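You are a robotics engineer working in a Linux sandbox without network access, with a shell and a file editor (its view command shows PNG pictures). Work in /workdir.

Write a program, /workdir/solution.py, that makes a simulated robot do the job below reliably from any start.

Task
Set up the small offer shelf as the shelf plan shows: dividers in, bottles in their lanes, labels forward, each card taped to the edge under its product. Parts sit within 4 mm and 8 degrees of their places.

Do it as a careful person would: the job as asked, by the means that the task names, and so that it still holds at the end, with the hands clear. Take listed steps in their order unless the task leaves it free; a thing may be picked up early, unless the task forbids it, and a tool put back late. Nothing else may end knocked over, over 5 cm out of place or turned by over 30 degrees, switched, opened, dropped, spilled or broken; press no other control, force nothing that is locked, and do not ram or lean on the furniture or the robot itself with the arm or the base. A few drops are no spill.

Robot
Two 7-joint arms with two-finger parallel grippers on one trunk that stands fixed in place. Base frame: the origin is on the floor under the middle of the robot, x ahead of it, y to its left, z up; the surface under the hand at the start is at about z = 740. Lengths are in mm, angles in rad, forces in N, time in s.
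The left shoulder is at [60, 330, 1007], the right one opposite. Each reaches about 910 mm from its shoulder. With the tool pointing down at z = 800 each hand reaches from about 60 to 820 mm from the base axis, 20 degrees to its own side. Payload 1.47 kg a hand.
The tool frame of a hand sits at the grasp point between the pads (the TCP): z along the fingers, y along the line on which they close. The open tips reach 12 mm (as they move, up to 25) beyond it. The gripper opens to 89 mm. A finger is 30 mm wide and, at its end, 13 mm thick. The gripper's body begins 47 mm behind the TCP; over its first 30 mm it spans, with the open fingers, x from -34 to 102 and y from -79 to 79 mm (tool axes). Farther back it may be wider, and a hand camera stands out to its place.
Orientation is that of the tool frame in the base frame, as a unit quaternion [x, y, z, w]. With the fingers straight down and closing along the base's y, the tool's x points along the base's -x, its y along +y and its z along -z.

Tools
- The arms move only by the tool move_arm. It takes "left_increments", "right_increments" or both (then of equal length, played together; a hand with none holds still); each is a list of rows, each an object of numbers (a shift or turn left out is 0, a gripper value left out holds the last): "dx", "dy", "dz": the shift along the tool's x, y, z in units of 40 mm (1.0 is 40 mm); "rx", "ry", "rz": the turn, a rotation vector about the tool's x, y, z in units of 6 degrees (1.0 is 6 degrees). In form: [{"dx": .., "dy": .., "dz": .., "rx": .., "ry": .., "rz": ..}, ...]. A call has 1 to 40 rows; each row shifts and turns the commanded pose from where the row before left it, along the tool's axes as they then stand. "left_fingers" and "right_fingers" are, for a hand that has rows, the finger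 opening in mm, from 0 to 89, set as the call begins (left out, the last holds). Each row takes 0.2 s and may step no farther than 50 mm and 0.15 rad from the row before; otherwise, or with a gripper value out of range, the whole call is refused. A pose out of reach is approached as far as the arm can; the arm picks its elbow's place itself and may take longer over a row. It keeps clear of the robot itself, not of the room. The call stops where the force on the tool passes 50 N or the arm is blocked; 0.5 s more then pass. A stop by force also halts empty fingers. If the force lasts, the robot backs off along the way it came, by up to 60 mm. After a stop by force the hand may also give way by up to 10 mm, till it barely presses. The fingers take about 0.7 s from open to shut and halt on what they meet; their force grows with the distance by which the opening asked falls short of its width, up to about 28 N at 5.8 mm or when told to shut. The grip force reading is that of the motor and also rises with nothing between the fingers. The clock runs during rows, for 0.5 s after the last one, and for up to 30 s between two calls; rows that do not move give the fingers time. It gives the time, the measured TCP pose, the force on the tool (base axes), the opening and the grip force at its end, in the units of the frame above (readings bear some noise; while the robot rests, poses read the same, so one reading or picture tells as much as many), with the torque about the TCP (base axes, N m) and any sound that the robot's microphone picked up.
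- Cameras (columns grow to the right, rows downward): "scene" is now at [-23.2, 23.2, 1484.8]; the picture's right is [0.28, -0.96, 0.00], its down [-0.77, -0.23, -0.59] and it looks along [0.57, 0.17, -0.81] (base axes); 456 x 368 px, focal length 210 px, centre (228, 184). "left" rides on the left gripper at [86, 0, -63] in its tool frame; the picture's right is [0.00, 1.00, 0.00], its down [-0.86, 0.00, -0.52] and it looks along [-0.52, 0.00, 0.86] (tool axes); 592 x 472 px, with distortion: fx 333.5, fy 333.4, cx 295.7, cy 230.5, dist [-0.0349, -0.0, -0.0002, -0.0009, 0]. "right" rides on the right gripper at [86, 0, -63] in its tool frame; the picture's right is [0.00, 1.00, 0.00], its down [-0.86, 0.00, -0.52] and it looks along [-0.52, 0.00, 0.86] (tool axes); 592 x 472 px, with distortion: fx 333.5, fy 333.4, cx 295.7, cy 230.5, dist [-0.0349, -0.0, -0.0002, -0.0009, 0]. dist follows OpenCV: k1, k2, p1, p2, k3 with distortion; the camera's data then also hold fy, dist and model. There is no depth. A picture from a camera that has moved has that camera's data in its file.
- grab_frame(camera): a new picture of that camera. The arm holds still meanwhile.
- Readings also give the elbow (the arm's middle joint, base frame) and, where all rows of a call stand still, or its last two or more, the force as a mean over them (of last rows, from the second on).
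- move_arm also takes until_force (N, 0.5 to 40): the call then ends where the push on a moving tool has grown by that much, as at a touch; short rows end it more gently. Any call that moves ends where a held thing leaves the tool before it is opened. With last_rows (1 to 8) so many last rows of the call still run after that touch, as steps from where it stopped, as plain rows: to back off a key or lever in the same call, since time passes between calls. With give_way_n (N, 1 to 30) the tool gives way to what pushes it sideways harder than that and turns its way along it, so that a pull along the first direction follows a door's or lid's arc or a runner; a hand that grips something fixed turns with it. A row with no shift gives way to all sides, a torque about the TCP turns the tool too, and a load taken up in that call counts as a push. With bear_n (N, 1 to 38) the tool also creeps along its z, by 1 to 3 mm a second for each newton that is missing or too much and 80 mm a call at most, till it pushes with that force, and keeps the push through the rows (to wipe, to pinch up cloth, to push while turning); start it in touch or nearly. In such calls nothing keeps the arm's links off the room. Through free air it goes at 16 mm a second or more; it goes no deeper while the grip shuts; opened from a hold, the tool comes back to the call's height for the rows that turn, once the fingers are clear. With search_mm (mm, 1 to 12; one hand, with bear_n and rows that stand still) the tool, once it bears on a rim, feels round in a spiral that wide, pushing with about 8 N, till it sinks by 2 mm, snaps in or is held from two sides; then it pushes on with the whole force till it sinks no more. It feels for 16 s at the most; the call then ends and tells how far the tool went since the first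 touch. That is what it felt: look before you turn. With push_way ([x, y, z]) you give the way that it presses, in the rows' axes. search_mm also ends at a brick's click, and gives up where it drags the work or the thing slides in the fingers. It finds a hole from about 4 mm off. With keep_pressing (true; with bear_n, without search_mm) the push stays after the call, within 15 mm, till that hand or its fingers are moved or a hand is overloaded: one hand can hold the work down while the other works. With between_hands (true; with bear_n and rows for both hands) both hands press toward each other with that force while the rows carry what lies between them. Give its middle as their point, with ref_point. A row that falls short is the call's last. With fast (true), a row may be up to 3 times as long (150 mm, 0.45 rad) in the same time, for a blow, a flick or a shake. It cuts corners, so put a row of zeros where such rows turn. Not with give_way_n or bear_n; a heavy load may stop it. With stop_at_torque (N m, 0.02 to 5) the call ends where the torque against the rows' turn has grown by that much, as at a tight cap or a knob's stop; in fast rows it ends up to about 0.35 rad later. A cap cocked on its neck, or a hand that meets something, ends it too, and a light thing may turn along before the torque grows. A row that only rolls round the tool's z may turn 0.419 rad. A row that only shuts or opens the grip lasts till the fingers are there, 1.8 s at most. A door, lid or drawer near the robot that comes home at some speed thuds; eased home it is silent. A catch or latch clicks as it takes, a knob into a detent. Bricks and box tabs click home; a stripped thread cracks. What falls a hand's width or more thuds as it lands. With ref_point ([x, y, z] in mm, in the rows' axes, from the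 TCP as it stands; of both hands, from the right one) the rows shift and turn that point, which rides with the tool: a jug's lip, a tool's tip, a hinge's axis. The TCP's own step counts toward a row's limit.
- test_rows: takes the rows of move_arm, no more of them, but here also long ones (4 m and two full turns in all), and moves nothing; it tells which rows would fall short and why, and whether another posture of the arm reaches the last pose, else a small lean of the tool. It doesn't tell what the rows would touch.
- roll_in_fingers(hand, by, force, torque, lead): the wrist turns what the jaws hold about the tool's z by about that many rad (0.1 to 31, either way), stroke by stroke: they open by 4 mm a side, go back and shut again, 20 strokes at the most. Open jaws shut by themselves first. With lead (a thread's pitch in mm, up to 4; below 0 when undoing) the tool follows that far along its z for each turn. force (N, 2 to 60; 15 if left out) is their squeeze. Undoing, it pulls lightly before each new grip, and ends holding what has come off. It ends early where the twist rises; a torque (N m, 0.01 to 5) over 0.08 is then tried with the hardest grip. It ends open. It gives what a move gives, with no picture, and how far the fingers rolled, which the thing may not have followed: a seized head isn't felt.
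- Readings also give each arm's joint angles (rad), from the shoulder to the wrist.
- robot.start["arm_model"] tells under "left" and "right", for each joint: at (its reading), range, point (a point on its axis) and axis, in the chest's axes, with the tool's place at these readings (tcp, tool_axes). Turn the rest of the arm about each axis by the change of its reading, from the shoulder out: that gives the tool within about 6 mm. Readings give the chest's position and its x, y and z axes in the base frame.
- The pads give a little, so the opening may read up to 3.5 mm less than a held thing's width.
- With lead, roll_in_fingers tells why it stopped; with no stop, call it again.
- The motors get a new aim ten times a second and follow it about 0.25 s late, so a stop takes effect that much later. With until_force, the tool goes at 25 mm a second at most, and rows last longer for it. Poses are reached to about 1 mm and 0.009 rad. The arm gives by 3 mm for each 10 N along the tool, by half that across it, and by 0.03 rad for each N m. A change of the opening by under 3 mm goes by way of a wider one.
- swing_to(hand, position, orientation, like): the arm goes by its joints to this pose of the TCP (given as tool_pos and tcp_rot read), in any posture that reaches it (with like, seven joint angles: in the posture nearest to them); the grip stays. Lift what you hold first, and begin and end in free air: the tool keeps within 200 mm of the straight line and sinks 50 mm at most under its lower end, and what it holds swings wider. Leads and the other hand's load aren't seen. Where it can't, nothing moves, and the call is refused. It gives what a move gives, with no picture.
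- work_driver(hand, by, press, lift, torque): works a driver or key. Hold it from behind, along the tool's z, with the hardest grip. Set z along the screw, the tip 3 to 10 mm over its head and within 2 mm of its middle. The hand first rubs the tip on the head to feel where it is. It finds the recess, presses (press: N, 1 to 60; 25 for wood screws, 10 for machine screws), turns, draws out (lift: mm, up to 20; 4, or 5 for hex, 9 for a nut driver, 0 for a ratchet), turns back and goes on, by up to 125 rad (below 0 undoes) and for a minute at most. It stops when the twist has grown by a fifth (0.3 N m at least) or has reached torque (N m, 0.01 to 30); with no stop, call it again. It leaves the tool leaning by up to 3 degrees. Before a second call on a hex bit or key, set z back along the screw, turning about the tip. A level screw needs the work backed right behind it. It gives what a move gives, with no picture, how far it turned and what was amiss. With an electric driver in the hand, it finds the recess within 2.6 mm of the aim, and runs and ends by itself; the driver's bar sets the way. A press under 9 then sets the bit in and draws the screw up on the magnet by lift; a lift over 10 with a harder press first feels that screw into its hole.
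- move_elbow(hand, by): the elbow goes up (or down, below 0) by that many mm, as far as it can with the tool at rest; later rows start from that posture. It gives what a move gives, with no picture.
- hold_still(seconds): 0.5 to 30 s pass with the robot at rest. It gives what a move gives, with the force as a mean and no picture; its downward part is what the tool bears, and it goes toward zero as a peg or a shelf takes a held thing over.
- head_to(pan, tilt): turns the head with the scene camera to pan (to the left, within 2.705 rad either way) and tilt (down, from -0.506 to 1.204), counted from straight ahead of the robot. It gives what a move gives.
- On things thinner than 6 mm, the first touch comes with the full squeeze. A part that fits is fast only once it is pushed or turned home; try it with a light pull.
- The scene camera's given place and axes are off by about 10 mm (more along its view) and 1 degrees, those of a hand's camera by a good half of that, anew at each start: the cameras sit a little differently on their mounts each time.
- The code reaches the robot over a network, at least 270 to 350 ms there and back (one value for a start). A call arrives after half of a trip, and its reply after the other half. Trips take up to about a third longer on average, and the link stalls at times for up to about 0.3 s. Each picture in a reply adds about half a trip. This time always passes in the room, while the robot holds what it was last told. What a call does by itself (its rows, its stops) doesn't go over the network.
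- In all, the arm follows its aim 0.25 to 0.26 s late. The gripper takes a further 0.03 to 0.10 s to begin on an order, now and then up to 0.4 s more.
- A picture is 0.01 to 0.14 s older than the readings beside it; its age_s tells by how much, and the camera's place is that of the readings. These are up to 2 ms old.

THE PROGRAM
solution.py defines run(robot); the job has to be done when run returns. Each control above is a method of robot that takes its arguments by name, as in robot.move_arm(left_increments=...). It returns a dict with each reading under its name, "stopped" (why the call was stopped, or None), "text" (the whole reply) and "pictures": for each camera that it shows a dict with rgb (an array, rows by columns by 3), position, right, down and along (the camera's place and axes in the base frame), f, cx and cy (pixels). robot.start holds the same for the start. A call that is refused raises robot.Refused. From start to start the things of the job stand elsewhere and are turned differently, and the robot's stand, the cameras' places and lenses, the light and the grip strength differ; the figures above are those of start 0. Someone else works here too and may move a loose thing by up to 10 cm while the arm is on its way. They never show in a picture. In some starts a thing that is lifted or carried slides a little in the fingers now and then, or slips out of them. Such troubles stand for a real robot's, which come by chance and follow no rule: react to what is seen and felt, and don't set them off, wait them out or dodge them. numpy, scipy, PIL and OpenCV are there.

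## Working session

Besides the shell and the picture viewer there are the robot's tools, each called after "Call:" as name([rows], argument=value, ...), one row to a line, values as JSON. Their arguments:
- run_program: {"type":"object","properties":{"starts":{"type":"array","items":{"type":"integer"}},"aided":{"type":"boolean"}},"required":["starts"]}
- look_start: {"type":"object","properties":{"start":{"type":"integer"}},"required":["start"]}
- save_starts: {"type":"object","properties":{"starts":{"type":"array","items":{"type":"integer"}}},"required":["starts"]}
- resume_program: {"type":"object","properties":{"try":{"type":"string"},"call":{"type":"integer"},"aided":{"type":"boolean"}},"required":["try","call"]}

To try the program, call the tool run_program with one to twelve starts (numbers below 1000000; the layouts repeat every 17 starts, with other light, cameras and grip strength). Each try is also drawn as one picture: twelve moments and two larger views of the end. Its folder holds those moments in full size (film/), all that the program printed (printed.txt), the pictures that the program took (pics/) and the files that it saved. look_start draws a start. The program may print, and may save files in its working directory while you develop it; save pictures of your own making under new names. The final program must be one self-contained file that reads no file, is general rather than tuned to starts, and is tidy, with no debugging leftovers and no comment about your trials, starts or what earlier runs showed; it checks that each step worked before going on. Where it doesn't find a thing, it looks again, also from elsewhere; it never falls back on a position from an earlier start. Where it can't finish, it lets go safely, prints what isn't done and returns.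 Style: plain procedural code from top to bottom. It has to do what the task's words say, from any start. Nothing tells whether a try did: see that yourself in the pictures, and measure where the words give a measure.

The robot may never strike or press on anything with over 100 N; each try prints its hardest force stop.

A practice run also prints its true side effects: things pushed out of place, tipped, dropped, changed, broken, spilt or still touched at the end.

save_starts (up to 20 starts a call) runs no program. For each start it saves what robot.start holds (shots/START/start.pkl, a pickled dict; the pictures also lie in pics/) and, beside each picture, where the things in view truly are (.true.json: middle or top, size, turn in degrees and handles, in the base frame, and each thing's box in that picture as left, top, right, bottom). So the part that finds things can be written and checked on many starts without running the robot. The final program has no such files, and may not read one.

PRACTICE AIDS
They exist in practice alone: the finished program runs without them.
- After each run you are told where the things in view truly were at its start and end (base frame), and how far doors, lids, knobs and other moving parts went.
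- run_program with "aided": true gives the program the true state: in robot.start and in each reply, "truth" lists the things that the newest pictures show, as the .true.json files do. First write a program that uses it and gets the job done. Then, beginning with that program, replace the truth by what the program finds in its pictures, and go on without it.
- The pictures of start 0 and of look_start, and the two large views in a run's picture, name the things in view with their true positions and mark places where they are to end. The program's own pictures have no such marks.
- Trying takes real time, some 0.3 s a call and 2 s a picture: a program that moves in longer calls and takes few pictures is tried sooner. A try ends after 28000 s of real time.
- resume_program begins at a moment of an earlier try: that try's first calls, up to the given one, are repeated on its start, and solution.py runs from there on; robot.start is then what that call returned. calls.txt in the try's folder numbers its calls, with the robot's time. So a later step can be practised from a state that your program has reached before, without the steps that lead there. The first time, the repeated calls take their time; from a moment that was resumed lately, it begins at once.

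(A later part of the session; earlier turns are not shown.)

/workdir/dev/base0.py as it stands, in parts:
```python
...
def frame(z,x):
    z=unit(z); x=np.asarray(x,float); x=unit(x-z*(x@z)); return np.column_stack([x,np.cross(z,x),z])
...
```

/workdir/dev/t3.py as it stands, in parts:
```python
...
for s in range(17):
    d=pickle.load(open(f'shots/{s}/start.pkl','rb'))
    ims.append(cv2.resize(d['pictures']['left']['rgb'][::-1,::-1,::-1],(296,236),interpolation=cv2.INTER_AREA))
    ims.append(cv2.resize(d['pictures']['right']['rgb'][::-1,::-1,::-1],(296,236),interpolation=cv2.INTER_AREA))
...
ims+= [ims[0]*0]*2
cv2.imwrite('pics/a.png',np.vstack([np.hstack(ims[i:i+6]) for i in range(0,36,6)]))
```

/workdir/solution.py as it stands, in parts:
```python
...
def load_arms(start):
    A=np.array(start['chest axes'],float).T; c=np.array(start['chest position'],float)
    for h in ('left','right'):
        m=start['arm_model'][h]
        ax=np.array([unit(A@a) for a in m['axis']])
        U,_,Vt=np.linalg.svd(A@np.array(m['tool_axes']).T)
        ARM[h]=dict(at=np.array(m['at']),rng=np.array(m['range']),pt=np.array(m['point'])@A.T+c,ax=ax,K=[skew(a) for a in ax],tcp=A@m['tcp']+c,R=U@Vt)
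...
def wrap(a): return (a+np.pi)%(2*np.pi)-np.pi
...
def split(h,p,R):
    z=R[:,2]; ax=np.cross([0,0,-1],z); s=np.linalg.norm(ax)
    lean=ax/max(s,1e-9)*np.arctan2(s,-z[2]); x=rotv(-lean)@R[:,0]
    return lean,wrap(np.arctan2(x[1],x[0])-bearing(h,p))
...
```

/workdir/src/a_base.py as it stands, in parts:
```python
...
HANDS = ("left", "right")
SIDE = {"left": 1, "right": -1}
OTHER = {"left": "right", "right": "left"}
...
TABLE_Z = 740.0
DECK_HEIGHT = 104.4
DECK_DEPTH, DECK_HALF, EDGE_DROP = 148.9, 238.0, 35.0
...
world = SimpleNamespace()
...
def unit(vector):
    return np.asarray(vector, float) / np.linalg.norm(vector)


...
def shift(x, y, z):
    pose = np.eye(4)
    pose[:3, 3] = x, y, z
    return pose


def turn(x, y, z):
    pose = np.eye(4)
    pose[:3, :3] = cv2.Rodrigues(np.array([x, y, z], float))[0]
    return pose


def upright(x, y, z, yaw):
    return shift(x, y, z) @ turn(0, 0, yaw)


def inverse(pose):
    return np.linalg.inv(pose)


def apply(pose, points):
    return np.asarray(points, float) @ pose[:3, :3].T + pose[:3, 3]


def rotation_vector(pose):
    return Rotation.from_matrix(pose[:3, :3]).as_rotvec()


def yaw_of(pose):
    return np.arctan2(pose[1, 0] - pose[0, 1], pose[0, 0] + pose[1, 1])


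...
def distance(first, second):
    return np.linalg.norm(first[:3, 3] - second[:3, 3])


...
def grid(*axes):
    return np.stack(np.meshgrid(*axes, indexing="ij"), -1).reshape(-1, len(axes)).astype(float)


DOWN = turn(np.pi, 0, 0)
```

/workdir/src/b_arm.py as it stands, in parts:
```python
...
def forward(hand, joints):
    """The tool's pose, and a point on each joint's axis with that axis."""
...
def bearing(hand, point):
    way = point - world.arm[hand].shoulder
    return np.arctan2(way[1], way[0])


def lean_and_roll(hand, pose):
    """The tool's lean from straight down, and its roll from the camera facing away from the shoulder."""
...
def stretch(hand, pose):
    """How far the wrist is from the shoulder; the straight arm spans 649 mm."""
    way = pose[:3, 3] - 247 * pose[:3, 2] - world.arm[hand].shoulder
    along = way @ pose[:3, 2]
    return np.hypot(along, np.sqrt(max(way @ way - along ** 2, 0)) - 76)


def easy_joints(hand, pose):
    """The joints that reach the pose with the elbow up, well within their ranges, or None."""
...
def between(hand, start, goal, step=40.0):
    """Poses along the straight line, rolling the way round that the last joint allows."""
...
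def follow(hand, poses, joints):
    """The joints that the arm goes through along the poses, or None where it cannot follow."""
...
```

```bash
cd /workdir/src && cat > c_motion.py <<'E'
# ---------------------------------------------------------------- room to move in

def box(pose, low, high):
    low, high = np.array(low, float), np.array(high, float)
    return pose @ shift(*(low + high) / 2), (high - low) / 2


def boxes_of(thing, pose):
    if thing.kind == "bottle":
        return [box(pose, (-18.5, -27, 0), (18.5, 27, 122)), box(pose, (-13.5, -13.5, 122), (13.5, 13.5, 153))]
    if thing.kind == "divider":
        return [box(pose, (-2.5, -55.5, -55), (2.5, 55.5, 0))]
    return [box(pose, (-0.5, -45, -64), (0.5, 45, 0))]


def obstacles(without=None):
    """Everything that an arm must not touch, as boxes."""
    base = np.eye(4)
    found = [box(base, (-500, -1200, 0), (1500, 1200, TABLE_Z)), box(base, (-90, -60, 0), (30, 60, 1600))]
    if world.shelf is not None:
        found += [box(world.shelf, (0, -DECK_HALF, -DECK_HEIGHT), (DECK_DEPTH, DECK_HALF, 0)),
                  box(world.shelf, (145, -DECK_HALF, 0), (150, DECK_HALF, 59)),
                  box(world.shelf, (122, -242, 0), (151, -222, 63)), box(world.shelf, (122, 222, 0), (151, 242, 63)),
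                  box(world.plan, (0, -215, -155), (150, 215, 155)), box(world.shelf, (500, -900, -99), (600, 900, 900))]
    found += world.clutter
    for thing in world.things:
        if thing is not without and thing.pose is not None and thing not in world.load.values():
            found += boxes_of(thing, thing.pose)
    return np.array([inverse(pose) for pose, _ in found]), np.array([half for _, half in found])


def hand_balls(opening):
    """The gripper with its camera as balls: x, y, z and radius in the tool's frame."""
    finger, knuckle = opening / 2 + 6.5, max(opening / 2 + 20, 36)
    return np.vstack([
        grid((-8, 8), (-finger, finger), (18, 5, -10, -25), (7,)), grid((0,), (-knuckle, knuckle), (-45, -65), (15,)),
        grid((0,), (-16, 16), (-82, -115, -150), (35,)), grid((0,), (0,), (-195, -240), (48,)),
        [(90, 0, -80, 23), (55, 0, -110, 22)]])


def load_balls(thing, grasp):
    """Points all over a held thing, in the tool's frame."""
    points = [apply(pose, grid((-1, 1), (-1, 0, 1), (-1, -0.3, 0.3, 1)) * half)
              for pose, half in boxes_of(thing, inverse(grasp))]
    return np.pad(np.vstack(points), ((0, 0), (0, 1)))


def carried(balls, poses):
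    poses = np.asarray(poses)
    centres = balls[:, :3] @ poses[:, :3, :3].transpose(0, 2, 1) + poses[:, None, :3, 3]
    return np.concatenate([centres, np.broadcast_to(balls[:, 3:], centres.shape[:2] + (1,))], -1)


def link_balls(hand, joints):
    points = forward(hand, joints)[1]
    parts = [np.linspace(points[a], points[b], count) for a, b, count in ((1, 3, 5), (3, 4, 6), (4, 6, 2))]
    return np.pad(np.vstack(parts)[1:], ((0, 0), (0, 1)), constant_values=58)


def other_arm(hand):
    other = OTHER[hand]
    stand = [np.append(world.arm[other].shoulder - (0, 0, down), 70) for down in (0, 100, 200)]
    return np.vstack([stand, link_balls(other, joints_of(other)), carried(balls_of(other), [pose_of(other)])[0]])


def balls_of(hand):
    balls = hand_balls(max(world.reading[hand + "_width"], world.opening[hand]))
    return balls if world.load[hand] is None else np.vstack([balls, load_balls(world.load[hand], world.grasp[hand])])


def gaps(balls, room, arm=None):
    """How far each ball is from the nearest obstacle; the other arm counts as 20 mm thicker than it is."""
    flat = balls.reshape(-1, 4)
    local = np.abs(flat[:, :3] @ room[0][:, :3, :3].transpose(0, 2, 1) + room[0][:, None, :3, 3]) - room[1][:, None]
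    gap = (np.linalg.norm(np.maximum(local, 0), axis=2) + np.minimum(local.max(2), 0)).min(0)
    if arm is not None:
        gap = np.minimum(gap, (np.linalg.norm(flat[:, None, :3] - arm[:, :3], axis=2) - arm[:, 3] - 20).min(1))
    return (gap - flat[:, 3]).reshape(balls.shape[:-1])


def within_reach(hand, pose, pivot):
    """The pose, leaned about the pivot (a point of the tool) until the arm reaches it; or None."""
    point = apply(pose, pivot)
    way = bearing(hand, point)
    for lean in np.radians(np.arange(0, 46, 5)):
        leaned = shift(*point) @ turn(lean * np.sin(way), -lean * np.cos(way), 0) @ shift(*-point) @ pose
        if stretch(hand, leaned) < 630:
            return leaned
    return None


def detours(hand, start, goal, pivot):
    """Lists of poses to go by, the shortest first."""
    rng = np.random.default_rng(0)
    ends = [apply(pose, pivot) for pose in (start, goal)]
    middle = between(hand, start, goal)
    middle = middle[(len(middle) - 1) // 2]
    ways = [(0, [])]
    for i in range(400):
        level = rng.uniform(max(ends[0][2], ends[1][2]), 1230)
        stray = rng.normal(size=(3, 2)) * np.array([[40], [130], [40]]) * (rng.random((3, 1)) < (i > 20) * 0.5)
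        vias = [shift(*offset, level - apply(pose, pivot)[2]) @ pose for pose, offset in zip((start, middle, goal), stray)]
        vias = [via for via, kept in zip(vias, rng.random(3) < 0.8) if kept]
        points = np.array([ends[0]] + [apply(via, pivot) for via in vias] + [ends[1]])
        ways.append((np.linalg.norm(np.diff(points, axis=0), axis=1).sum() + 15 * len(vias), vias))
    for _, vias in sorted(ways, key=lambda way: way[0]):
        vias = [within_reach(hand, via, pivot) for via in vias]
        if all(via is not None for via in vias):
            yield vias


def route(hand, start, goal, joints, balls, room, step):
    """Poses from start to goal that the arm can follow with 25 mm to spare, or as much as the ends leave."""
    arm = other_arm(hand)
    pivot = np.array([0, 0, balls[:, 2].max()])
    ends = carried(balls, [start, goal])
    at_ends = gaps(ends, room, arm)
    for vias in detours(hand, start, goal, pivot):
        stops = [start, *vias, goal]
        poses = [pose for a, b in zip(stops, stops[1:]) for pose in between(hand, a, b, step)]
        swept = carried(balls, [pose for a, b in zip(stops, stops[1:]) for pose in between(hand, a, b, 15)])
        gone = np.linalg.norm(swept[:, None, :, :3] - ends[..., :3], axis=3)
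        wanted = np.minimum(25, (at_ends.min(1)[:, None] + 0.1 * gone).min(1)) - 1
        if np.any(gaps(swept, room, arm) < wanted):
            continue
        if min(np.hypot(*(pose[:2, 3] - world.arm[hand].shoulder[:2])) for pose in poses) < 150:
            continue
        track = follow(hand, poses, joints)
        if track and gaps(np.array([link_balls(hand, q) for q in track]), room, arm).min() > 15:
            return poses
    return None


# ---------------------------------------------------------------- moving

def pose_of(hand):
    pose = shift(*world.reading[hand + "_tool_pos"])
    pose[:3, :3] = Rotation.from_quat(world.reading[hand + "_tcp_rot"]).as_matrix()
    return pose


def joints_of(hand):
    return np.array(world.reading[hand + "_joint angles"], float)


def play(hand, poses, fingers=None, rest=2, **options):
    """Moves the hand through the poses; gives why it was stopped, or None."""
    rows = []
    for pose in poses:
        step = inverse(world.aim[hand]) @ pose
        values = np.concatenate([step[:3, 3] / 40, rotation_vector(step) / np.radians(6)])
        rows.append(dict(zip(("dx", "dy", "dz", "rx", "ry", "rz"), map(float, values))))
        world.aim[hand] = pose
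    rows += [{"dx": 0.0}] * rest
    if fingers is not None:
        options[hand + "_fingers"] = world.opening[hand] = float(fingers)
    for first in range(0, len(rows), 40):
        world.reading = world.robot.move_arm(**{hand + "_increments": rows[first:first + 40]}, **options)
        stopped = world.reading["stopped"] or ("out of reach" if "out of reach" in world.reading["text"] else None)
        if stopped:
            world.aim[hand] = pose_of(hand)
            return stopped
    return None


def glide(hand, goal, step=20.0, **options):
    return play(hand, between(hand, world.aim[hand], goal, step), **options)


def nudge(hand, way, step=20.0, **options):
    return glide(hand, shift(*way) @ world.aim[hand], step, **options)


def set_fingers(hand, opening):
    play(hand, [], opening, rest=2 + int(abs(opening - world.reading[hand + "_width"]) / 22))


def settle(hand, goal, within=0.7):
    """Corrects the aim until the measured pose is the goal."""
    for gain in (1, 0.8, 0.7, 0.6, 0.5, 0.5):
        miss = goal[:3, 3] - pose_of(hand)[:3, 3]
        twist = rotation_vector(goal @ inverse(pose_of(hand)))
        if np.linalg.norm(miss) < within and np.linalg.norm(twist) < 0.008:
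            return
        aim = turn(*gain * twist) @ world.aim[hand]
        aim[:3, 3] = world.aim[hand][:3, 3] + gain * miss
        must(glide(hand, aim, 10.0))


def must(stopped):
    if stopped:
        raise RuntimeError(f"a move was stopped: {stopped}")


def straighten_arm(hand):
    """Brings the elbow back up and the joints back to the middle of their ranges."""
    pose = pose_of(hand)
    easy = easy_joints(hand, pose)
    if easy is None or np.abs(easy - joints_of(hand)).max() < 0.6:
        return
    try:
        world.reading = world.robot.swing_to(
            hand=hand, position=pose[:3, 3].tolist(), orientation=Rotation.from_matrix(pose[:3, :3]).as_quat().tolist(),
            like=easy.tolist())
    except world.robot.Refused:
        world.reading = world.robot.move_elbow(hand=hand, by=300)
    world.aim[hand] = pose_of(hand)


def travel(hand, goal, fingers=None):
    """Takes the hand to the goal, clear of everything known."""
    balls = balls_of(hand) if fingers is None else np.vstack([balls_of(hand), hand_balls(fingers)])
    step = 45.0 if world.load[hand] is None else 30.0
    poses = route(hand, world.aim[hand], goal, joints_of(hand), balls, obstacles(), step)
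    if poses is None:
        raise RuntimeError(f"the {hand} hand finds no free way")
    must(play(hand, poses, fingers, rest=3))


def park_pose(hand):
    return shift(380, SIDE[hand] * 560, 1130) @ turn(0, 0, SIDE[hand] * 0.6) @ DOWN


def park(hand):
    if distance(world.aim[hand], park_pose(hand)) > 10:
        travel(hand, park_pose(hand))
        straighten_arm(hand)


E
cat > d_camera.py <<'E'
# ---------------------------------------------------------------- cameras

LENS = np.array([[0, -0.8557, -0.5175, 86], [1, 0, 0, 0], [0, -0.5175, 0.8557, -63], [0, 0, 0, 1]]) @ np.diag([1., 1, 1, 1])


def mounted(view, error):
    """The view with its camera's place corrected by the mount's error (mm, then 1/300 rad)."""
    pose = view.given @ shift(*error[:3]) @ turn(*error[3:] / 300)
    return SimpleNamespace(**{**vars(view), "pose": pose, "eye": pose[:3, 3]})


def project(view, points):
    local = (np.asarray(points, float) - view.eye) @ view.pose[:3, :3]
    x, y = (local[..., i] / np.maximum(local[..., 2], 1e-3) for i in (0, 1))
    k1, k2, p1, p2, k3 = view.distortion
    r2 = np.minimum(x * x + y * y, 3)
    radial = 1 + r2 * (k1 + r2 * (k2 + r2 * k3))
    return np.stack([x * radial + 2 * p1 * x * y + p2 * (r2 + 2 * x * x),
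                     y * radial + 2 * p2 * x * y + p1 * (r2 + 2 * y * y)], -1) * view.focal + view.centre


def sample(image, pixels, smooth=cv2.INTER_LINEAR):
    """The image's values at the pixels; 0 outside it."""
    flat = np.clip(pixels, -9, 9999).astype(np.float32).reshape(-1, 2)
    rows = np.pad(flat, ((0, -len(flat) % 256 or 256), (0, 0))).reshape(-1, 256, 2)
    values = cv2.remap(image, rows, None, smooth).reshape((-1,) + image.shape[2:])
    return values[:len(flat)].reshape(pixels.shape[:-1] + image.shape[2:])


def paint(mask, view, points, value):
    corners = np.clip(project(view, points), -3000, 3000).astype(np.int32)
    cv2.fillConvexPoly(mask, cv2.convexHull(corners), value)


def make_view(camera, picture, tool=None, opening=0.0):
    given = shift(*picture["position"])
    given[:3, :3] = Rotation.from_matrix(np.column_stack([picture[k] for k in ("right", "down", "along")])).as_matrix()
    rgb = picture["rgb"].astype(np.float32)
    view = mounted(SimpleNamespace(
        camera=camera, given=given, rgb=rgb, focal=np.array([picture["f"], picture.get("fy", picture["f"])]),
        centre=np.array([picture["cx"], picture["cy"]]), distortion=np.array(picture.get("dist", np.zeros(5)), float),
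        clear=np.pad(np.ones((rgb.shape[0] - 8, rgb.shape[1] - 8), np.float32), 4)), world.mount[camera])
    if tool is not None:
        for side, (inner, outer, tip) in itertools.product((-1, 1), ((-2, 15, 27), (2, 34, -8), (2, 62, -28))):
            finger = grid((-18, 18), side * (opening / 2 + np.array([inner, outer])), (-45, tip))
            paint(view.clear, view, apply(tool, finger), 0)
    return view


def photograph(camera):
    picture = world.robot.grab_frame(camera=camera)["pictures"][camera]
    if camera not in HANDS:
        return make_view(camera, picture)
    return make_view(camera, picture, pose_of(camera), world.reading[camera + "_width"])


def viewpoint(hand, eye, target, roll=None):
    """A pose of the hand from which its camera looks at the target, from the eye or as near to it as it gets."""
    room, arm, balls = obstacles(), other_arm(hand), balls_of(hand)
    home = world.arm[hand].shoulder + (150, 0, 150)
    for back in range(0, 400, 30):
        place = eye + back * unit(home - eye)
        along = unit(target - place)
        right = unit(np.cross(along, (0.01, 1, 0.1)))
        camera = shift(*place)
        camera[:3, :3] = np.column_stack([right, np.cross(along, right), along])
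        options = []
        for spin in np.radians(np.arange(0, 360, 15)):
            pose = camera @ turn(0, 0, spin) @ inverse(LENS)
            pose[:3, :3] = Rotation.from_matrix(pose[:3, :3]).as_matrix()
            lean, rolled = lean_and_roll(hand, pose)
            wanted = 0.5 * lean_and_roll(hand, world.aim[hand])[1] if roll is None else roll
            options.append((abs(rolled - wanted) + max(np.linalg.norm(lean) - 0.9, 0) * 3, pose))
        for _, pose in sorted(options, key=lambda option: option[0]):
            joints = easy_joints(hand, pose) if stretch(hand, pose) < 632 else None
            if joints is not None and gaps(np.vstack([carried(balls, [pose])[0], link_balls(hand, joints)]), room, arm).min() > 25:
                return pose
    raise RuntimeError(f"the {hand} hand finds no place to look from")


def look(hand, eye, target, roll=None):
    travel(hand, viewpoint(hand, np.array(eye, float), np.array(target, float), roll))
    return photograph(hand)


def on_shelf(*point):
    return apply(world.shelf, point)


E
cd /workdir && cat > /tmp/t.py <<'E'
import pickle,time
exec(''.join(open('src/'+f).read() for f in ('a_base.py','b_arm.py','c_motion.py','d_camera.py')))
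np.set_printoptions(precision=2,suppress=True,linewidth=150)
print(np.linalg.det(LENS))
world.mount={k:np.zeros(6) for k in ('left','right','scene')}
ims=[]
for s in range(17):
    st=pickle.load(open(f'shots/{s}/start.pkl','rb'))
    v=make_view('scene',st['pictures']['scene'])
    P=grid(np.arange(900,250,-4),np.arange(500,-500,-4),(844.4,)).reshape(163,250,3)
    o=sample(v.rgb,project(v,P))
    b=np.log((o[...,2]+8)/(o[...,0]+8)); 
    print(s,np.percentile(b,[10,30,50,70,90,97]))
    ims.append(np.hstack([o,np.repeat(np.clip((b-np.median(b))*500,0,255)[...,None],3,2)]))
ims.append(ims[0]*0)
cv2.imwrite('pics/a.png',np.vstack([np.hstack(ims[i:i+3]) for i in range(0,18,3)])[:,:,::-1])
E
python3 /tmp/t.py
```

```text
1.00002874
0 [-0.27 -0.23 -0.22 -0.1   0.18  0.26]
1 [-0.39 -0.25 -0.15 -0.08  0.1   0.21]
2 [-0.38 -0.19 -0.14 -0.01  0.23  0.28]
3 [-0.37 -0.28 -0.21 -0.12  0.16  0.22]
4 [-0.31 -0.18 -0.14  0.01  0.19  0.31]
5 [-0.19 -0.13 -0.07  0.04  0.3   0.37]
6 [-0.36 -0.27 -0.19 -0.1   0.13  0.21]
7 [-0.3  -0.18 -0.12 -0.03  0.1   0.28]
8 [-0.23 -0.07 -0.04  0.04  0.35  0.44]
9 [-0.2  -0.13 -0.09  0.    0.14  0.33]
10 [-0.33 -0.1  -0.05  0.05  0.25  0.38]
11 [-0.28 -0.21 -0.18 -0.07  0.12  0.26]
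12 [-0.39 -0.27 -0.2  -0.09  0.13  0.21]
13 [-0.36 -0.28 -0.23 -0.13 -0.04  0.17]
14 [-0.36 -0.14 -0.1  -0.01  0.28  0.35]
15 [-0.33 -0.19 -0.11 -0.01  0.11  0.28]
16 [-0.36 -0.31 -0.27 -0.17  0.12  0.21][ WARN:0@1.100] global loadsave.cpp:1063 imwrite_ Unsupported depth image for selected encoder is fallbacked to CV_8U.
```

View /workdir/pics/a.png

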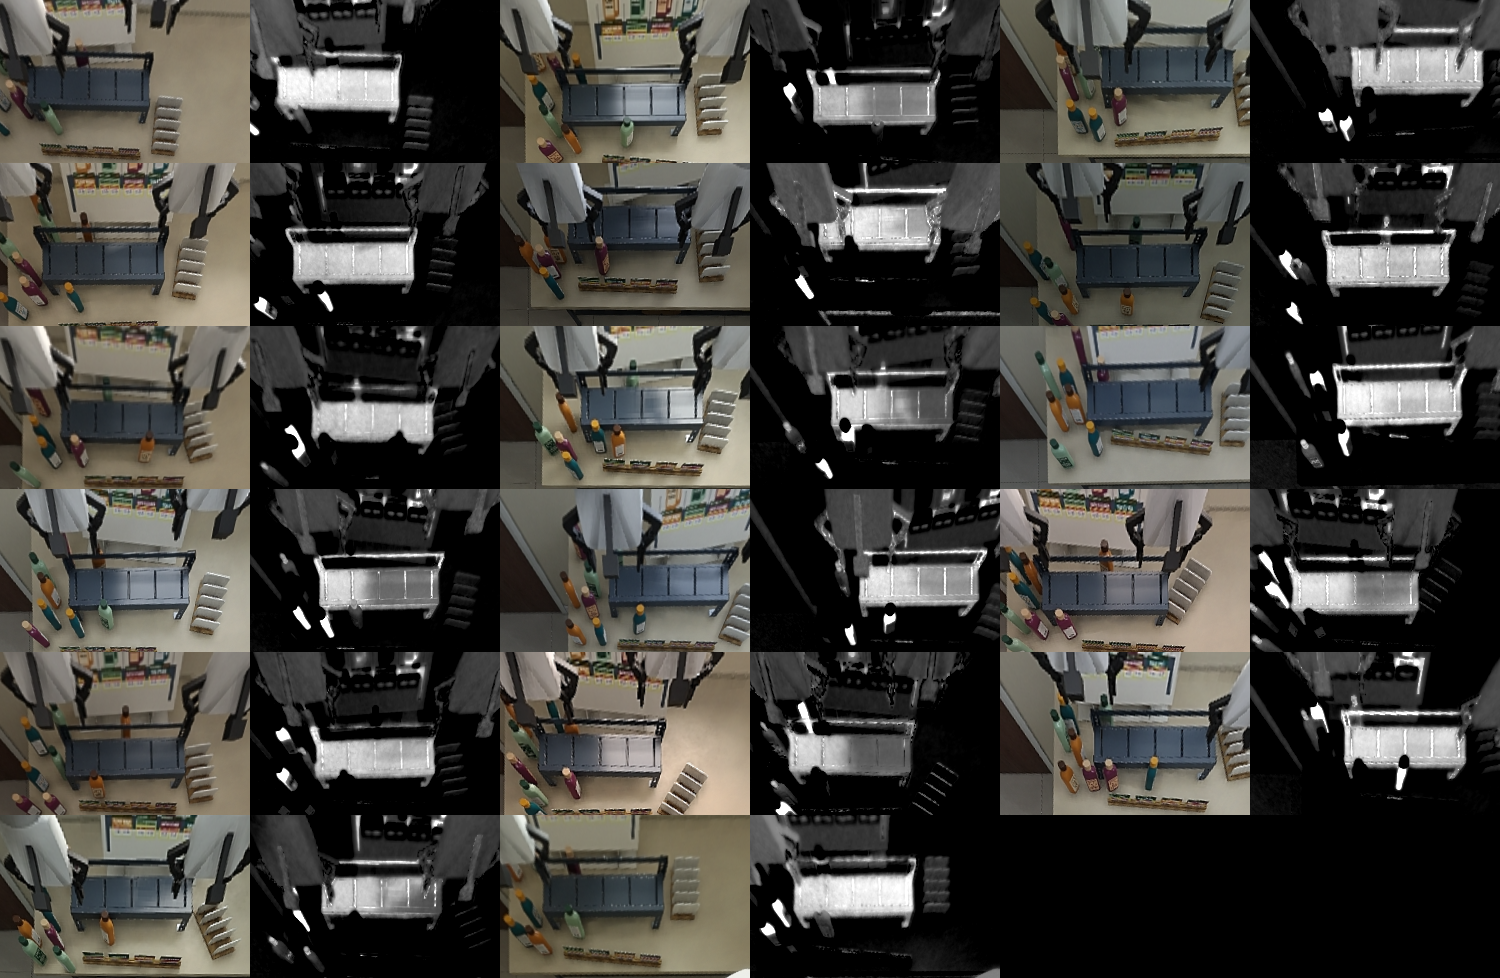

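```bash
cd /workdir/src && sed -i 's/ @ np.diag(\[1., 1, 1, 1\])//' d_camera.py && cat > e_shelf.py <<'E'
# ---------------------------------------------------------------- fitting outlines to pictures

BRIGHTER, DARKER, ANY, DARK_LINE = range(4)


def stroke(start, end, outward, look, spacing=6.0):
    """An edge as rows of: a point, the way along it, the way out across it, and how it looks from inside out."""
    start, end = np.array(start, float), np.array(end, float)
    points = np.linspace(start, end, max(2, round(np.linalg.norm(end - start) / spacing)))
    return np.hstack([points, np.tile([*unit(end - start), *outward, look], (len(points), 1))])


def find_edges(view, pose, outline, reach):
    """Where the picture shows the outline's points: (the points seen, their pixels, the normals there)."""
    points = apply(pose, outline[:, :3])
    pixels = project(view, points)
    along = project(view, points + outline[:, 3:6] @ pose[:3, :3].T) - pixels
    along /= np.maximum(np.linalg.norm(along, axis=1, keepdims=True), 1e-9)
    normals = along[:, ::-1] * (-1, 1)
    normals *= np.sign(((project(view, points + outline[:, 6:9] @ pose[:3, :3].T) - pixels) * normals).sum(1))[:, None]
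    steps = np.arange(-reach - 3, reach + 3.01, 0.25)
    across = pixels[:, None] + steps[:, None] * normals[:, None]
    profile = np.mean([sample(view.rgb, across + k * along[:, None], cv2.INTER_CUBIC) for k in (-2, -1, 0, 1, 2)], 0)
    profile /= np.maximum(profile.mean((1, 2), keepdims=True), 0) + 20
    slope = gaussian_filter1d(profile, 3, axis=1, order=1) * 4
    answers = [slope.mean(2), -slope.mean(2), np.sqrt((slope ** 2).mean(2)),
               gaussian_filter1d(profile.mean(2), 4, axis=1, order=2) * 40]
    answer = np.choose(outline[:, 9:].astype(int), answers)[:, 12:-12]
    steps, rows = steps[12:-12], np.arange(len(outline))
    peaks = (answer[:, 1:-1] > answer[:, :-2]) & (answer[:, 1:-1] >= answer[:, 2:])
    merit = np.minimum(answer[:, 1:-1], 0.25) * peaks * np.exp(-0.5 * (steps[1:-1] / reach) ** 2)
    best = merit.argmax(1) + 1
    before, peak, after = (answer[rows, best + k] for k in (-1, 0, 1))
    offset = steps[best] + 0.125 * (before - after) / np.minimum(before - 2 * peak + after, -1e-9)
    seen = (merit.max(1) > 0.02) & (sample(view.clear, across[:, [8, -9]]).min(1) > 0.99)
    return outline[seen, :3], (pixels + normals * offset[:, None])[seen], normals[seen]


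def misses(view, pose, edges):
    points, pixels, normals = edges
    return ((project(view, apply(pose, points)) - pixels) * normals).sum(1)


# ---------------------------------------------------------------- the shelf

def shelf_outline(eye):
    """The shelf's edges that show from the eye, in its own frame."""
    parts = [stroke((28, y, 0), (125, y, 0), (0, side, 0), BRIGHTER, 8)
             for side in (-1, 1) for y in PITCH * np.arange(-2, 3) + side * 3.7]
    parts += [stroke((x, -205, z), (x, 205, z), outward, look, 8) for x, z, outward, look, shown in (
        (0, 0, (-1, 0, 0), BRIGHTER, eye[0] > 5), (DECK_DEPTH, 0, (1, 0, 0), BRIGHTER, eye[0] < 140),
        (21.2, 0, (1, 0, 0), DARK_LINE, True), (146.9, 40.9, (0, 0, -1), BRIGHTER, eye[0] < 100)) if shown]
    return np.vstack(parts)


def spot_shelf(view, near, span):
    """The shelf's rough pose within the span round a pose: a blue deck with five dark slots. None if there is none."""
    logs = np.log(view.rgb + 8)
    blue = logs[..., 2] - logs[..., 0]
    grey = logs.mean(2)
    xs, ys = np.arange(-60, 200, 3.0), np.arange(-279, 280, 3.0)
    x, y = np.meshgrid(xs, ys, indexing="ij")
    deck = (x > 0) & (x < DECK_DEPTH) & (np.abs(y) < DECK_HALF)
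    around = (x < -30) | (x > DECK_DEPTH) | (np.abs(y) > DECK_HALF + 12)
    slots = deck & (x > 21) & (x < 135) & (np.abs(wrap(y / PITCH * 2 * np.pi)) < 0.2)
    best = (0.25, None)
    for yaw in np.radians(np.arange(-span[1], span[1] + 1, 2)):
        frame = near @ turn(0, 0, yaw)
        wide = [np.arange(axis[0] - span[0], axis[-1] + span[0] + 1, 3.0) for axis in (xs, ys)]
        pixels = project(view, apply(frame, grid(*wide, (0,)))).reshape(len(wide[0]), len(wide[1]), 2)
        seen = sample(view.clear, pixels) > 0.99
        flat_blue, flat_grey = sample(blue, pixels), sample(grey, pixels)
        blueness = np.clip((flat_blue - np.percentile(flat_blue[seen], 25) - 0.1) * 5, 0, 1)
        lines = np.clip((cv2.blur(flat_grey, (9, 1)) - flat_grey) * 3, 0, 1)
        score = sum(cv2.matchTemplate((image * seen).astype(np.float32), pattern.astype(np.float32), cv2.TM_CCORR)
                    for image, pattern in ((blueness, deck / deck.sum() - around / around.sum()), (lines, slots / slots.sum())))
        row, column = np.unravel_index(score.argmax(), score.shape)
        if score.max() > best[0]:
            best = (score.max(), frame @ shift(3 * row - span[0], 3 * column - span[0], 0))
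    return best[1]


def calibrate(views):
    """Fits the shelf's pose and the errors of both camera mounts to the shelf's edges in the views."""
    start = world.shelf

    def placed(values):
        errors = dict(zip(HANDS, (values[4:10], values[10:])))
        return start @ upright(*values[:3], values[3] / 300), [mounted(view, errors[view.camera]) for view in views]

    def residuals(values):
        shelf, moved = placed(values)
        return np.concatenate([misses(view, shelf, edges) for view, edges in zip(moved, found)] + [values / 15])

    values = np.zeros(16)
    for reach in (14, 10, 7, 5, 3, 2, 2):
        shelf, moved = placed(values)
        found = [find_edges(view, shelf, shelf_outline(apply(inverse(shelf), view.eye)), reach) for view in moved]
        values = least_squares(residuals, values, loss="cauchy", f_scale=max(0.4, reach / 4), max_nfev=12).x
    world.shelf = placed(values)[0]
    world.mount.update(left=values[4:10], right=values[10:])
    return np.mean(np.abs(residuals(values)) < 0.8)


E
cat > /workdir/dev/tail_log.py <<'E'


# ---- development only
import pickle, time
np.set_printoptions(precision=2, suppress=True, linewidth=170)
LOG = dict(n=0, truth=None, calls=0)
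class Spy:
    def __init__(self, robot):
        self._r = robot; self.start = robot.start; self.Refused = robot.Refused
    def __getattr__(self, name):
        f = getattr(self._r, name)
        def call(**a):
            r = f(**a); LOG['calls'] += 1
            if name == 'grab_frame':
                LOG['n'] += 1; LOG['truth'] = r.get('truth')
                cam = a['camera']
                pic = dict(r['pictures'][cam]); pic['rgb'] = cv2.imencode('.png', pic['rgb'], [cv2.IMWRITE_PNG_COMPRESSION, 1])[1]
                import inspect
                tag = [s.function for s in inspect.stack()[1:8]]
                pickle.dump(dict(camera=cam, picture=pic, truth=r.get('truth'), call=LOG['calls'], tag=tag,
                                 reading={k: v for k, v in world.reading.items() if k not in ('pictures', 'truth', 'arm_model')},
                                 shelf=world.shelf, mount=dict(world.mount), things=world.things, load=world.load, grasp=world.grasp,
                                 balance=getattr(world, 'balance', None), focus=getattr(world, 'focus', None)), open('v%03d.pkl' % LOG['n'], 'wb'))
            else:
                extra = [l for l in r['text'].split('\n') if not l.startswith(('left_', 'right_', 'clock', 'chest', 'head pan', 'left joints', 'right joints'))]
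                hands = [h for h in HANDS if h + '_increments' in a or a.get('hand') == h]
                with open('moves.txt', 'a') as o:
                    for h in hands:
                        print(LOG['calls'], name, 't=%.1f' % r['clock'], h[0], len(a.get(h + '_increments', [])), np.array(r[h + '_tool_pos']), 'w', r[h + '_width'], 'F', r[h + '_contact_force'],
                              'q', np.array(r[h + '_joint angles']).round(1).tolist(), r['stopped'] or '', extra or '', file=o)
            return r
        return call
_run = run
def run(robot):
    t = time.time(); c = time.process_time()
    try:
        _run(Spy(robot))
    finally:
        print('[dev] real %.0f s, cpu %.0f s, calls %d, pictures %d, clock %.0f' % (time.time() - t, time.process_time() - c, LOG['calls'], LOG['n'], world.reading['clock']))
E
cat > /workdir/dev/survey_run.py <<'E'
def begin(robot):
    world.robot, world.reading = robot, robot.start
    load_arms(robot.start)
    world.aim = {hand: pose_of(hand) for hand in HANDS}
    world.opening = {hand: world.reading[hand + "_width"] for hand in HANDS}
    world.load, world.grasp = dict.fromkeys(HANDS), dict.fromkeys(HANDS)
    world.mount = {camera: np.zeros(6) for camera in HANDS + ("scene",)}
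    world.shelf, world.things = None, []
    world.clutter = [box(np.eye(4), (180, -900, 0), (1200, 900, 910)), box(np.eye(4), (630, -500, 0), (1200, 500, 1100))]


def run(robot):
    begin(robot)
    for hand in HANDS:
        park(hand)
    world.reading = robot.head_to(pan=0.0, tilt=0.92)
    world.shelf = spot_shelf(photograph("scene"), shift(520, 0, TABLE_Z + DECK_HEIGHT), (270, 24))
    print(world.shelf[:3, 3], np.degrees(yaw_of(world.shelf)))
    world.plan = world.shelf @ shift(225, 0, -25) @ turn(0, 0.49, 0) @ shift(0, 0, 150)
    world.clutter = [box(np.eye(4), (180, -900, 0), (1200, 900, 900))]
    views = []
    for hand in HANDS:
        s = SIDE[hand]
        views.append(look(hand, on_shelf(50, s * 80, 340), on_shelf(70, s * 60, 0), 0))
        if hand == "left":
            world.shelf = spot_shelf(views[0], world.shelf, (45, 4))
            print(world.shelf[:3, 3], np.degrees(yaw_of(world.shelf)))
        views.append(look(hand, on_shelf(50, s * 130, 230), on_shelf(75, s * 110, 0), 1.7))
        views.append(look(hand, on_shelf(50, s * 130, 230), on_shelf(75, s * 110, 0), -1.7))
        views.append(look(hand, on_shelf(-130, s * 70, 250), on_shelf(130, s * 40, 30)))
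        if hand == "left":
            look(hand, on_shelf(-120, 330, 330), on_shelf(-40, 330, -40))
            look(hand, on_shelf(170, 330, 340), on_shelf(220, 330, -40))
        else:
            look(hand, on_shelf(-250, -60, 240), on_shelf(-150, -20, -60))
            look(hand, on_shelf(20, -350, 280), on_shelf(40, -350, -60))
        park(hand)
    print(calibrate(views), world.shelf[:3, 3], np.degrees(yaw_of(world.shelf)), world.mount)
    world.clutter = []
    for hand in HANDS:
        goal = world.shelf @ shift(70, SIDE[hand] * 162, 24.7) @ DOWN
        if easy_joints(hand, shift(0, 0, 100) @ goal) is None:
            continue
        travel(hand, shift(0, 0, 100) @ goal, 0)
        glide(hand, shift(0, 0, 7) @ goal)
        stop = nudge(hand, (0, 0, -14), 1.0, until_force=3)
        print(hand, "touch", stop, pose_of(hand)[:3, 3] - goal[:3, 3], world.reading[hand + "_contact_force"])
        nudge(hand, (0, 0, 120))
        park(hand)
E
cd /workdir && cat > build.sh <<'E'
#!/bin/bash
# build.sh extra-files... : joins src/*.py and the given files into solution.py
cd /workdir && cat src/[a-z]_*.py "$@" > solution.py && python3 -m py_compile solution.py && wc -l solution.py
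E
chmod +x build.sh && cat > dev/fake.py <<'E'
# kinematic stand-in for the robot, to try the planning offline
import pickle, json
class Fake:
    class Refused(Exception): pass
    def __init__(s, n, env):
        s.e = env; s.start = pickle.load(open('/workdir/shots/%d/start.pkl' % n, 'rb')); s.r = dict(s.start); s.n = n
        env['load_arms'](s.start); s.q = {h: env['np'].array(s.r[h + '_joint angles']) for h in ('left', 'right')}
        env['world'].reading = s.r
        s.T = {h: env['pose_of'](h) for h in s.q}; s.rows = 0; s.calls = 0; s.swings = 0; s.pics = 0
    def out(s):
        np = s.e['np']; r = dict(s.r); r['text'] = ''; r['stopped'] = None; s.calls += 1
        for h in s.q:
            r[h + '_tool_pos'] = s.T[h][:3, 3].tolist(); r[h + '_tcp_rot'] = s.e['Rotation'].from_matrix(s.T[h][:3, :3]).as_quat().tolist(); r[h + '_joint angles'] = s.q[h].tolist()
        s.r = r; return dict(r)
    def move_arm(s, **a):
        e = s.e; np = e['np']
        for h in s.q:
            if h + '_fingers' in a: s.r[h + '_width'] = a[h + '_fingers']
            rows = a.get(h + '_increments', []); assert len(rows) <= 40
            for row in rows:
                d = np.array([row.get(k, 0) for k in ('dx', 'dy', 'dz')]) * 40; w = np.array([row.get(k, 0) for k in ('rx', 'ry', 'rz')]) * np.radians(6)
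                assert np.linalg.norm(d) <= 50 and np.linalg.norm(w) <= .15, (d, w)
                s.T[h] = s.T[h] @ e['shift'](*d) @ e['turn'](*w); q = e['solve_joints'](h, s.T[h], s.q[h], 0.0); s.rows += 1
                if q is None:
                    r = s.out(); r['text'] = 'out of reach'; print('FAKE out of reach', h, s.T[h][:3, 3], e['stretch'](h, s.T[h]), s.q[h]); return r
                s.q[h] = q
        return s.out()
    def swing_to(s, hand, position, orientation, like):
        s.q[hand] = s.e['np'].array(like); s.swings += 1; return s.out()
    def head_to(s, **a): return s.out()
    def hold_still(s, **a): return s.out()
    def grab_frame(s, camera):
        s.pics += 1; return dict(pictures=s.start['pictures'], text='', stopped=None)
E
./build.sh dev/survey_run.py && cat > /tmp/t.py <<'E'
import time
exec(open('solution.py').read()); exec(open('dev/fake.py').read())
np.set_printoptions(precision=1,suppress=True,linewidth=150)
_s=spot_shelf
spot_shelf=lambda v,n,s: _s(v,n,s) if v.camera=='scene' else n
calibrate=lambda v:0
_p=print
for n in range(17):
    f=Fake(n,globals()); t=time.time()
    print=lambda *a,**k:None
    try: run(f); e=''
    except RuntimeError as x: e=x
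    _p(n,world.shelf[:3,3],round(np.degrees(yaw_of(world.shelf))),f.rows,f.calls,f.swings,f.pics,round(time.time()-t,1),e)
E
python3 /tmp/t.py
```

```text
660 solution.py
0 [481.  147.  844.4] 0 474 28 1 13 2.3 
1 [417.9   2.4 844.4] 2 462 29 2 13 1.8 
2 [ 559.2 -175.7  844.4] 2 504 32 3 13 5.7 
3 [433.   90.  844.4] 0 467 30 3 13 7.2 
4 [580.  -15.  844.4] 0 469 29 2 13 1.9 
5 [424.  -51.  844.4] 0 459 29 2 13 2.1 
6 [451.5  14.4 844.4] -2 470 30 3 13 1.9 
7 [508.  -66.  844.4] 0 461 30 3 13 1.9 
8 [535.4 -98.5 844.4] 2 462 29 2 13 1.8 
9 [433.  -15.  844.4] 0 471 29 2 13 1.7 
10 [ 448.  -173.6  844.4] 2 426 30 3 13 1.8 
11 [418.   81.  844.4] 0 475 30 3 13 5.1 
12 [406.   -1.  844.4] 2 464 29 2 13 4.2 
13 [421.   99.  844.4] 0 459 28 1 13 1.3 
14 [ 454.  -120.   844.4] 0 468 30 3 13 1.4 
15 [508.  -24.  844.4] 0 468 29 2 13 1.6 
16 [514.   86.8 844.4] 2 430 30 3 13 1.6 
```

```bash
cd /workdir && ./build.sh dev/survey_run.py dev/tail_log.py
```

```text
699 solution.py
```

Call:
run_program(starts=[0,2,13], aided=true)

```text
start 0: the program ran to its end; ended at 132 s after 41 calls; force stops 0; side effects: none; picture: runs/013_start0/film.png
truly, at the start (base frame, mm): shelf divider middle [344.0, -190.0, 775.0], turned -5.0 degrees; shelf divider middle [393.0, -194.0, 775.0], turned -5.0 degrees; shelf divider middle [443.0, -199.0, 775.0], turned -5.0 degrees; shelf divider middle [493.0, -203.0, 775.0], turned -5.0 degrees; shelf divider middle [543.0, -207.0, 775.0], turned -5.0 degrees; small floor wash bottle middle [776.0, 468.0, 816.0], turned -133.0 degrees; small floor wash bottle middle [654.0, 454.0, 816.0], turned 163.0 degrees; small surface cleaner bottle middle [698.0, 539.0, 816.0], turned -15.0 degrees; small surface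 cleaner bottle middle [431.0, 301.0, 816.0], turned -151.0 degrees; small bath cleaner bottle middle [664.0, 173.0, 816.0], turned 113.0 degrees; small bath cleaner bottle middle [501.0, 426.0, 816.0], turned 168.0 degrees; small toilet gel bottle middle [419.0, 544.0, 816.0], turned 44.0 degrees; small toilet gel bottle middle [530.0, 536.0, 816.0], turned -27.0 degrees; floor wash card middle [321.0, 88.0, 778.0], turned -92.0 degrees; surface cleaner card middle [328.0, 311.0, 778.0], turned -92.0 degrees; bath cleaner card middle [317.0, -24.0, 778.0], turned -92.0 degrees
truly, at the end (base frame, mm): shelf divider middle [344.0, -190.0, 775.0], turned -5.0 degrees; shelf divider middle [393.0, -194.0, 775.0], turned -5.0 degrees; shelf divider middle [443.0, -199.0, 775.0], turned -5.0 degrees; shelf divider middle [493.0, -203.0, 775.0], turned -5.0 degrees; shelf divider middle [543.0, -207.0, 775.0], turned -5.0 degrees; small floor wash bottle middle [776.0, 468.0, 816.0], turned -133.0 degrees; small floor wash bottle middle [654.0, 454.0, 816.0], turned 163.0 degrees; small surface cleaner bottle middle [698.0, 539.0, 816.0], turned -15.0 degrees; small surface cleaner bottle middle [431.0, 301.0, 816.0], turned -151.0 degrees; small bath cleaner bottle middle [664.0, 173.0, 816.0], turned 113.0 degrees; small bath cleaner bottle middle [501.0, 426.0, 816.0], turned 168.0 degrees; small toilet gel bottle middle [419.0, 544.0, 816.0], turned 44.0 degrees; small toilet gel bottle middle [530.0, 536.0, 816.0], turned -27.0 degrees; floor wash card middle [321.0, 88.0, 778.0], turned -92.0 degrees; surface cleaner card middle [328.0, 311.0, 778.0], turned -92.0 degrees; bath cleaner card middle [317.0, -24.0, 778.0], turned -92.0 degrees
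[487.  144.  844.4] 0.0
[472.  147.  844.4] 0.0
0.9214659685863874 [471.17 140.97 844.34] 0.05389939145667296 {'left': array([ 5.13, -3.51, -0.43, -0.97,  0.01,  0.12]), 'right': array([-2.09,  0.32, -1.16,  0.82,  4.  ,  0.19]), 'scene': array([0., 0., 0., 0., 0., 0.])}
left touch stopped in row 11 (left hand): the force on the tool changed by as much as was asked; the commanded pose now lies on the row's line, as far along as the tool got [-0.62 -1.03  0.46] [-0.5, 0.9, 0.4]
right touch stopped in row 9 (right hand): the force on the tool changed by as much as was asked; the commanded pose now lies on the row's line, as far along as the tool got [-0.02 -0.83  0.36] [0.0, 0.5, -0.2]
[dev] real 132 s, cpu 5 s, calls 41, pictures 13, clock 132

start 2: the program ran to its end; ended at 139 s after 44 calls; force stops 0; side effects: none; picture: runs/013_start2/film.png
truly, at the start (base frame, mm): shelf divider middle [465.0, -544.0, 775.0], turned 8.0 degrees; shelf divider middle [515.0, -537.0, 775.0], turned 8.0 degrees; shelf divider middle [564.0, -529.0, 775.0], turned 8.0 degrees; shelf divider middle [614.0, -522.0, 775.0], turned 8.0 degrees; shelf divider middle [663.0, -515.0, 775.0], turned 8.0 degrees; small floor wash bottle middle [837.0, 144.0, 816.0], turned -13.0 degrees; small floor wash bottle middle [675.0, 231.0, 816.0], turned -88.0 degrees; small surface cleaner bottle middle [583.0, 155.0, 816.0], turned 153.0 degrees; small surface cleaner bottle middle [750.0, 122.0, 816.0], turned -58.0 degrees; small bath cleaner bottle middle [576.0, 221.0, 816.0], turned -170.0 degrees; small bath cleaner bottle middle [464.0, 23.0, 816.0], turned 129.0 degrees; small toilet gel bottle middle [427.0, 190.0, 816.0], turned -91.0 degrees; small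 toilet gel bottle middle [398.0, 113.0, 816.0], turned 144.0 degrees; floor wash card middle [386.0, -233.0, 778.0], turned -87.0 degrees; surface cleaner card middle [373.0, -9.0, 778.0], turned -87.0 degrees; bath cleaner card middle [393.0, -344.0, 778.0], turned -87.0 degrees
truly, at the end (base frame, mm): shelf divider middle [465.0, -544.0, 775.0], turned 8.0 degrees; shelf divider middle [515.0, -537.0, 775.0], turned 8.0 degrees; shelf divider middle [564.0, -529.0, 775.0], turned 8.0 degrees; shelf divider middle [614.0, -522.0, 775.0], turned 8.0 degrees; shelf divider middle [663.0, -515.0, 775.0], turned 8.0 degrees; small floor wash bottle middle [837.0, 144.0, 816.0], turned -13.0 degrees; small floor wash bottle middle [675.0, 231.0, 816.0], turned -88.0 degrees; small surface cleaner bottle middle [583.0, 155.0, 816.0], turned 153.0 degrees; small surface cleaner bottle middle [750.0, 122.0, 816.0], turned -58.0 degrees; small bath cleaner bottle middle [576.0, 221.0, 816.0], turned -170.0 degrees; small bath cleaner bottle middle [464.0, 23.0, 816.0], turned 129.0 degrees; small toilet gel bottle middle [427.0, 190.0, 816.0], turned -91.0 degrees; small toilet gel bottle middle [398.0, 113.0, 816.0], turned 144.0 degrees; floor wash card middle [386.0, -233.0, 778.0], turned -87.0 degrees; surface cleaner card middle [373.0, -9.0, 778.0], turned -87.0 degrees; bath cleaner card middle [393.0, -344.0, 778.0], turned -87.0 degrees
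[ 562.  -180.   844.4] 0.0
[ 517.  -159.   844.4] 0.0
0.8710033076074972 [ 520.36 -157.71  844.4 ] 0.08753626873000712 {'left': array([-3.24, -3.98,  5.6 ,  1.48, -0.92, -2.27]), 'right': array([-3.46, -0.88, -0.65, -3.93,  0.63,  0.46]), 'scene': array([0., 0., 0., 0., 0., 0.])}
left touch stopped in row 13 (left hand): the force on the tool changed by as much as was asked; the commanded pose now lies on the row's line, as far along as the tool got [1.29 0.   0.2 ] [-0.2, 0.5, 1.3]
right touch stopped in row 8 (right hand): the force on the tool changed by as much as was asked; the commanded pose now lies on the row's line, as far along as the tool got [ 0.89 -1.4   0.3 ] [0.0, 0.6, 0.1]
[dev] real 148 s, cpu 8 s, calls 44, pictures 13, clock 139

start 13: the program ran to its end; ended at 129 s after 42 calls; force stops 0; side effects: none; picture: runs/013_start13/film.png
truly, at the start (base frame, mm): shelf divider middle [294.0, -216.0, 775.0], turned -32.0 degrees; shelf divider middle [336.0, -242.0, 775.0], turned -32.0 degrees; shelf divider middle [379.0, -269.0, 775.0], turned -32.0 degrees; shelf divider middle [421.0, -295.0, 775.0], turned -32.0 degrees; shelf divider middle [464.0, -322.0, 775.0], turned -32.0 degrees; small floor wash bottle middle [589.0, 208.0, 817.0], turned 98.0 degrees; small floor wash bottle middle [661.0, 444.0, 816.0], turned -141.0 degrees; small surface cleaner bottle middle [340.0, 369.0, 816.0], turned 94.0 degrees; small surface cleaner bottle middle [559.0, 412.0, 816.0], turned -91.0 degrees; small bath cleaner bottle middle [385.0, 211.0, 816.0], turned 176.0 degrees; small bath cleaner bottle middle [439.0, 418.0, 816.0], turned 40.0 degrees; small toilet gel bottle middle [270.0, 368.0, 816.0], turned 134.0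 degrees; small toilet gel bottle middle [675.0, 287.0, 816.0], turned -162.0 degrees; floor wash card middle [287.0, 32.0, 778.0], turned -89.0 degrees; surface cleaner card middle [281.0, 256.0, 778.0], turned -89.0 degrees; bath cleaner card middle [289.0, -80.0, 778.0], turned -89.0 degrees
truly, at the end (base frame, mm): shelf divider middle [294.0, -216.0, 775.0], turned -32.0 degrees; shelf divider middle [336.0, -242.0, 775.0], turned -32.0 degrees; shelf divider middle [379.0, -269.0, 775.0], turned -32.0 degrees; shelf divider middle [421.0, -295.0, 775.0], turned -32.0 degrees; shelf divider middle [464.0, -322.0, 775.0], turned -32.0 degrees; small floor wash bottle middle [589.0, 208.0, 817.0], turned 98.0 degrees; small floor wash bottle middle [661.0, 444.0, 816.0], turned -141.0 degrees; small surface cleaner bottle middle [340.0, 369.0, 816.0], turned 94.0 degrees; small surface cleaner bottle middle [559.0, 412.0, 816.0], turned -91.0 degrees; small bath cleaner bottle middle [385.0, 211.0, 816.0], turned 176.0 degrees; small bath cleaner bottle middle [439.0, 418.0, 816.0], turned 40.0 degrees; small toilet gel bottle middle [270.0, 368.0, 816.0], turned 134.0 degrees; small toilet gel bottle middle [675.0, 287.0, 816.0], turned -162.0 degrees; floor wash card middle [287.0, 32.0, 778.0], turned -89.0 degrees; surface cleaner card middle [281.0, 256.0, 778.0], turned -89.0 degrees; bath cleaner card middle [289.0, -80.0, 778.0], turned -89.0 degrees
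[424.   99.  844.4] 0.0
[430.    98.79 844.4 ] -2.0
0.8432203389830508 [420.46  90.21 844.13] -0.0893790265793908 {'left': array([  1.01,  -3.05, -12.68,   1.5 ,  -1.37,  -1.6 ]), 'right': array([-6.76,  2.83, 11.62, -1.22,  2.93,  0.91]), 'scene': array([0., 0., 0., 0., 0., 0.])}
left touch stopped in row 8 (left hand): the force on the tool changed by as much as was asked; the commanded pose now lies on the row's line, as far along as the tool got [-0.21 -0.9   0.57] [0.7, 0.0, -0.4]
right touch stopped in row 10 (right hand): the force on the tool changed by as much as was asked; the commanded pose now lies on the row's line, as far along as the tool got [0.79 0.3  0.47] [0.3, -0.6, 1.1]
[dev] real 134 s, cpu 5 s, calls 42, pictures 13, clock 128
```

```bash
ls /workdir/runs
```

```text
002_start1
003_start0
004_start0
005_start0
006_start0
007_start0
008_start0
009_start0
010_start0
011_start0
012_start0
013_start0
013_start13
013_start2
```

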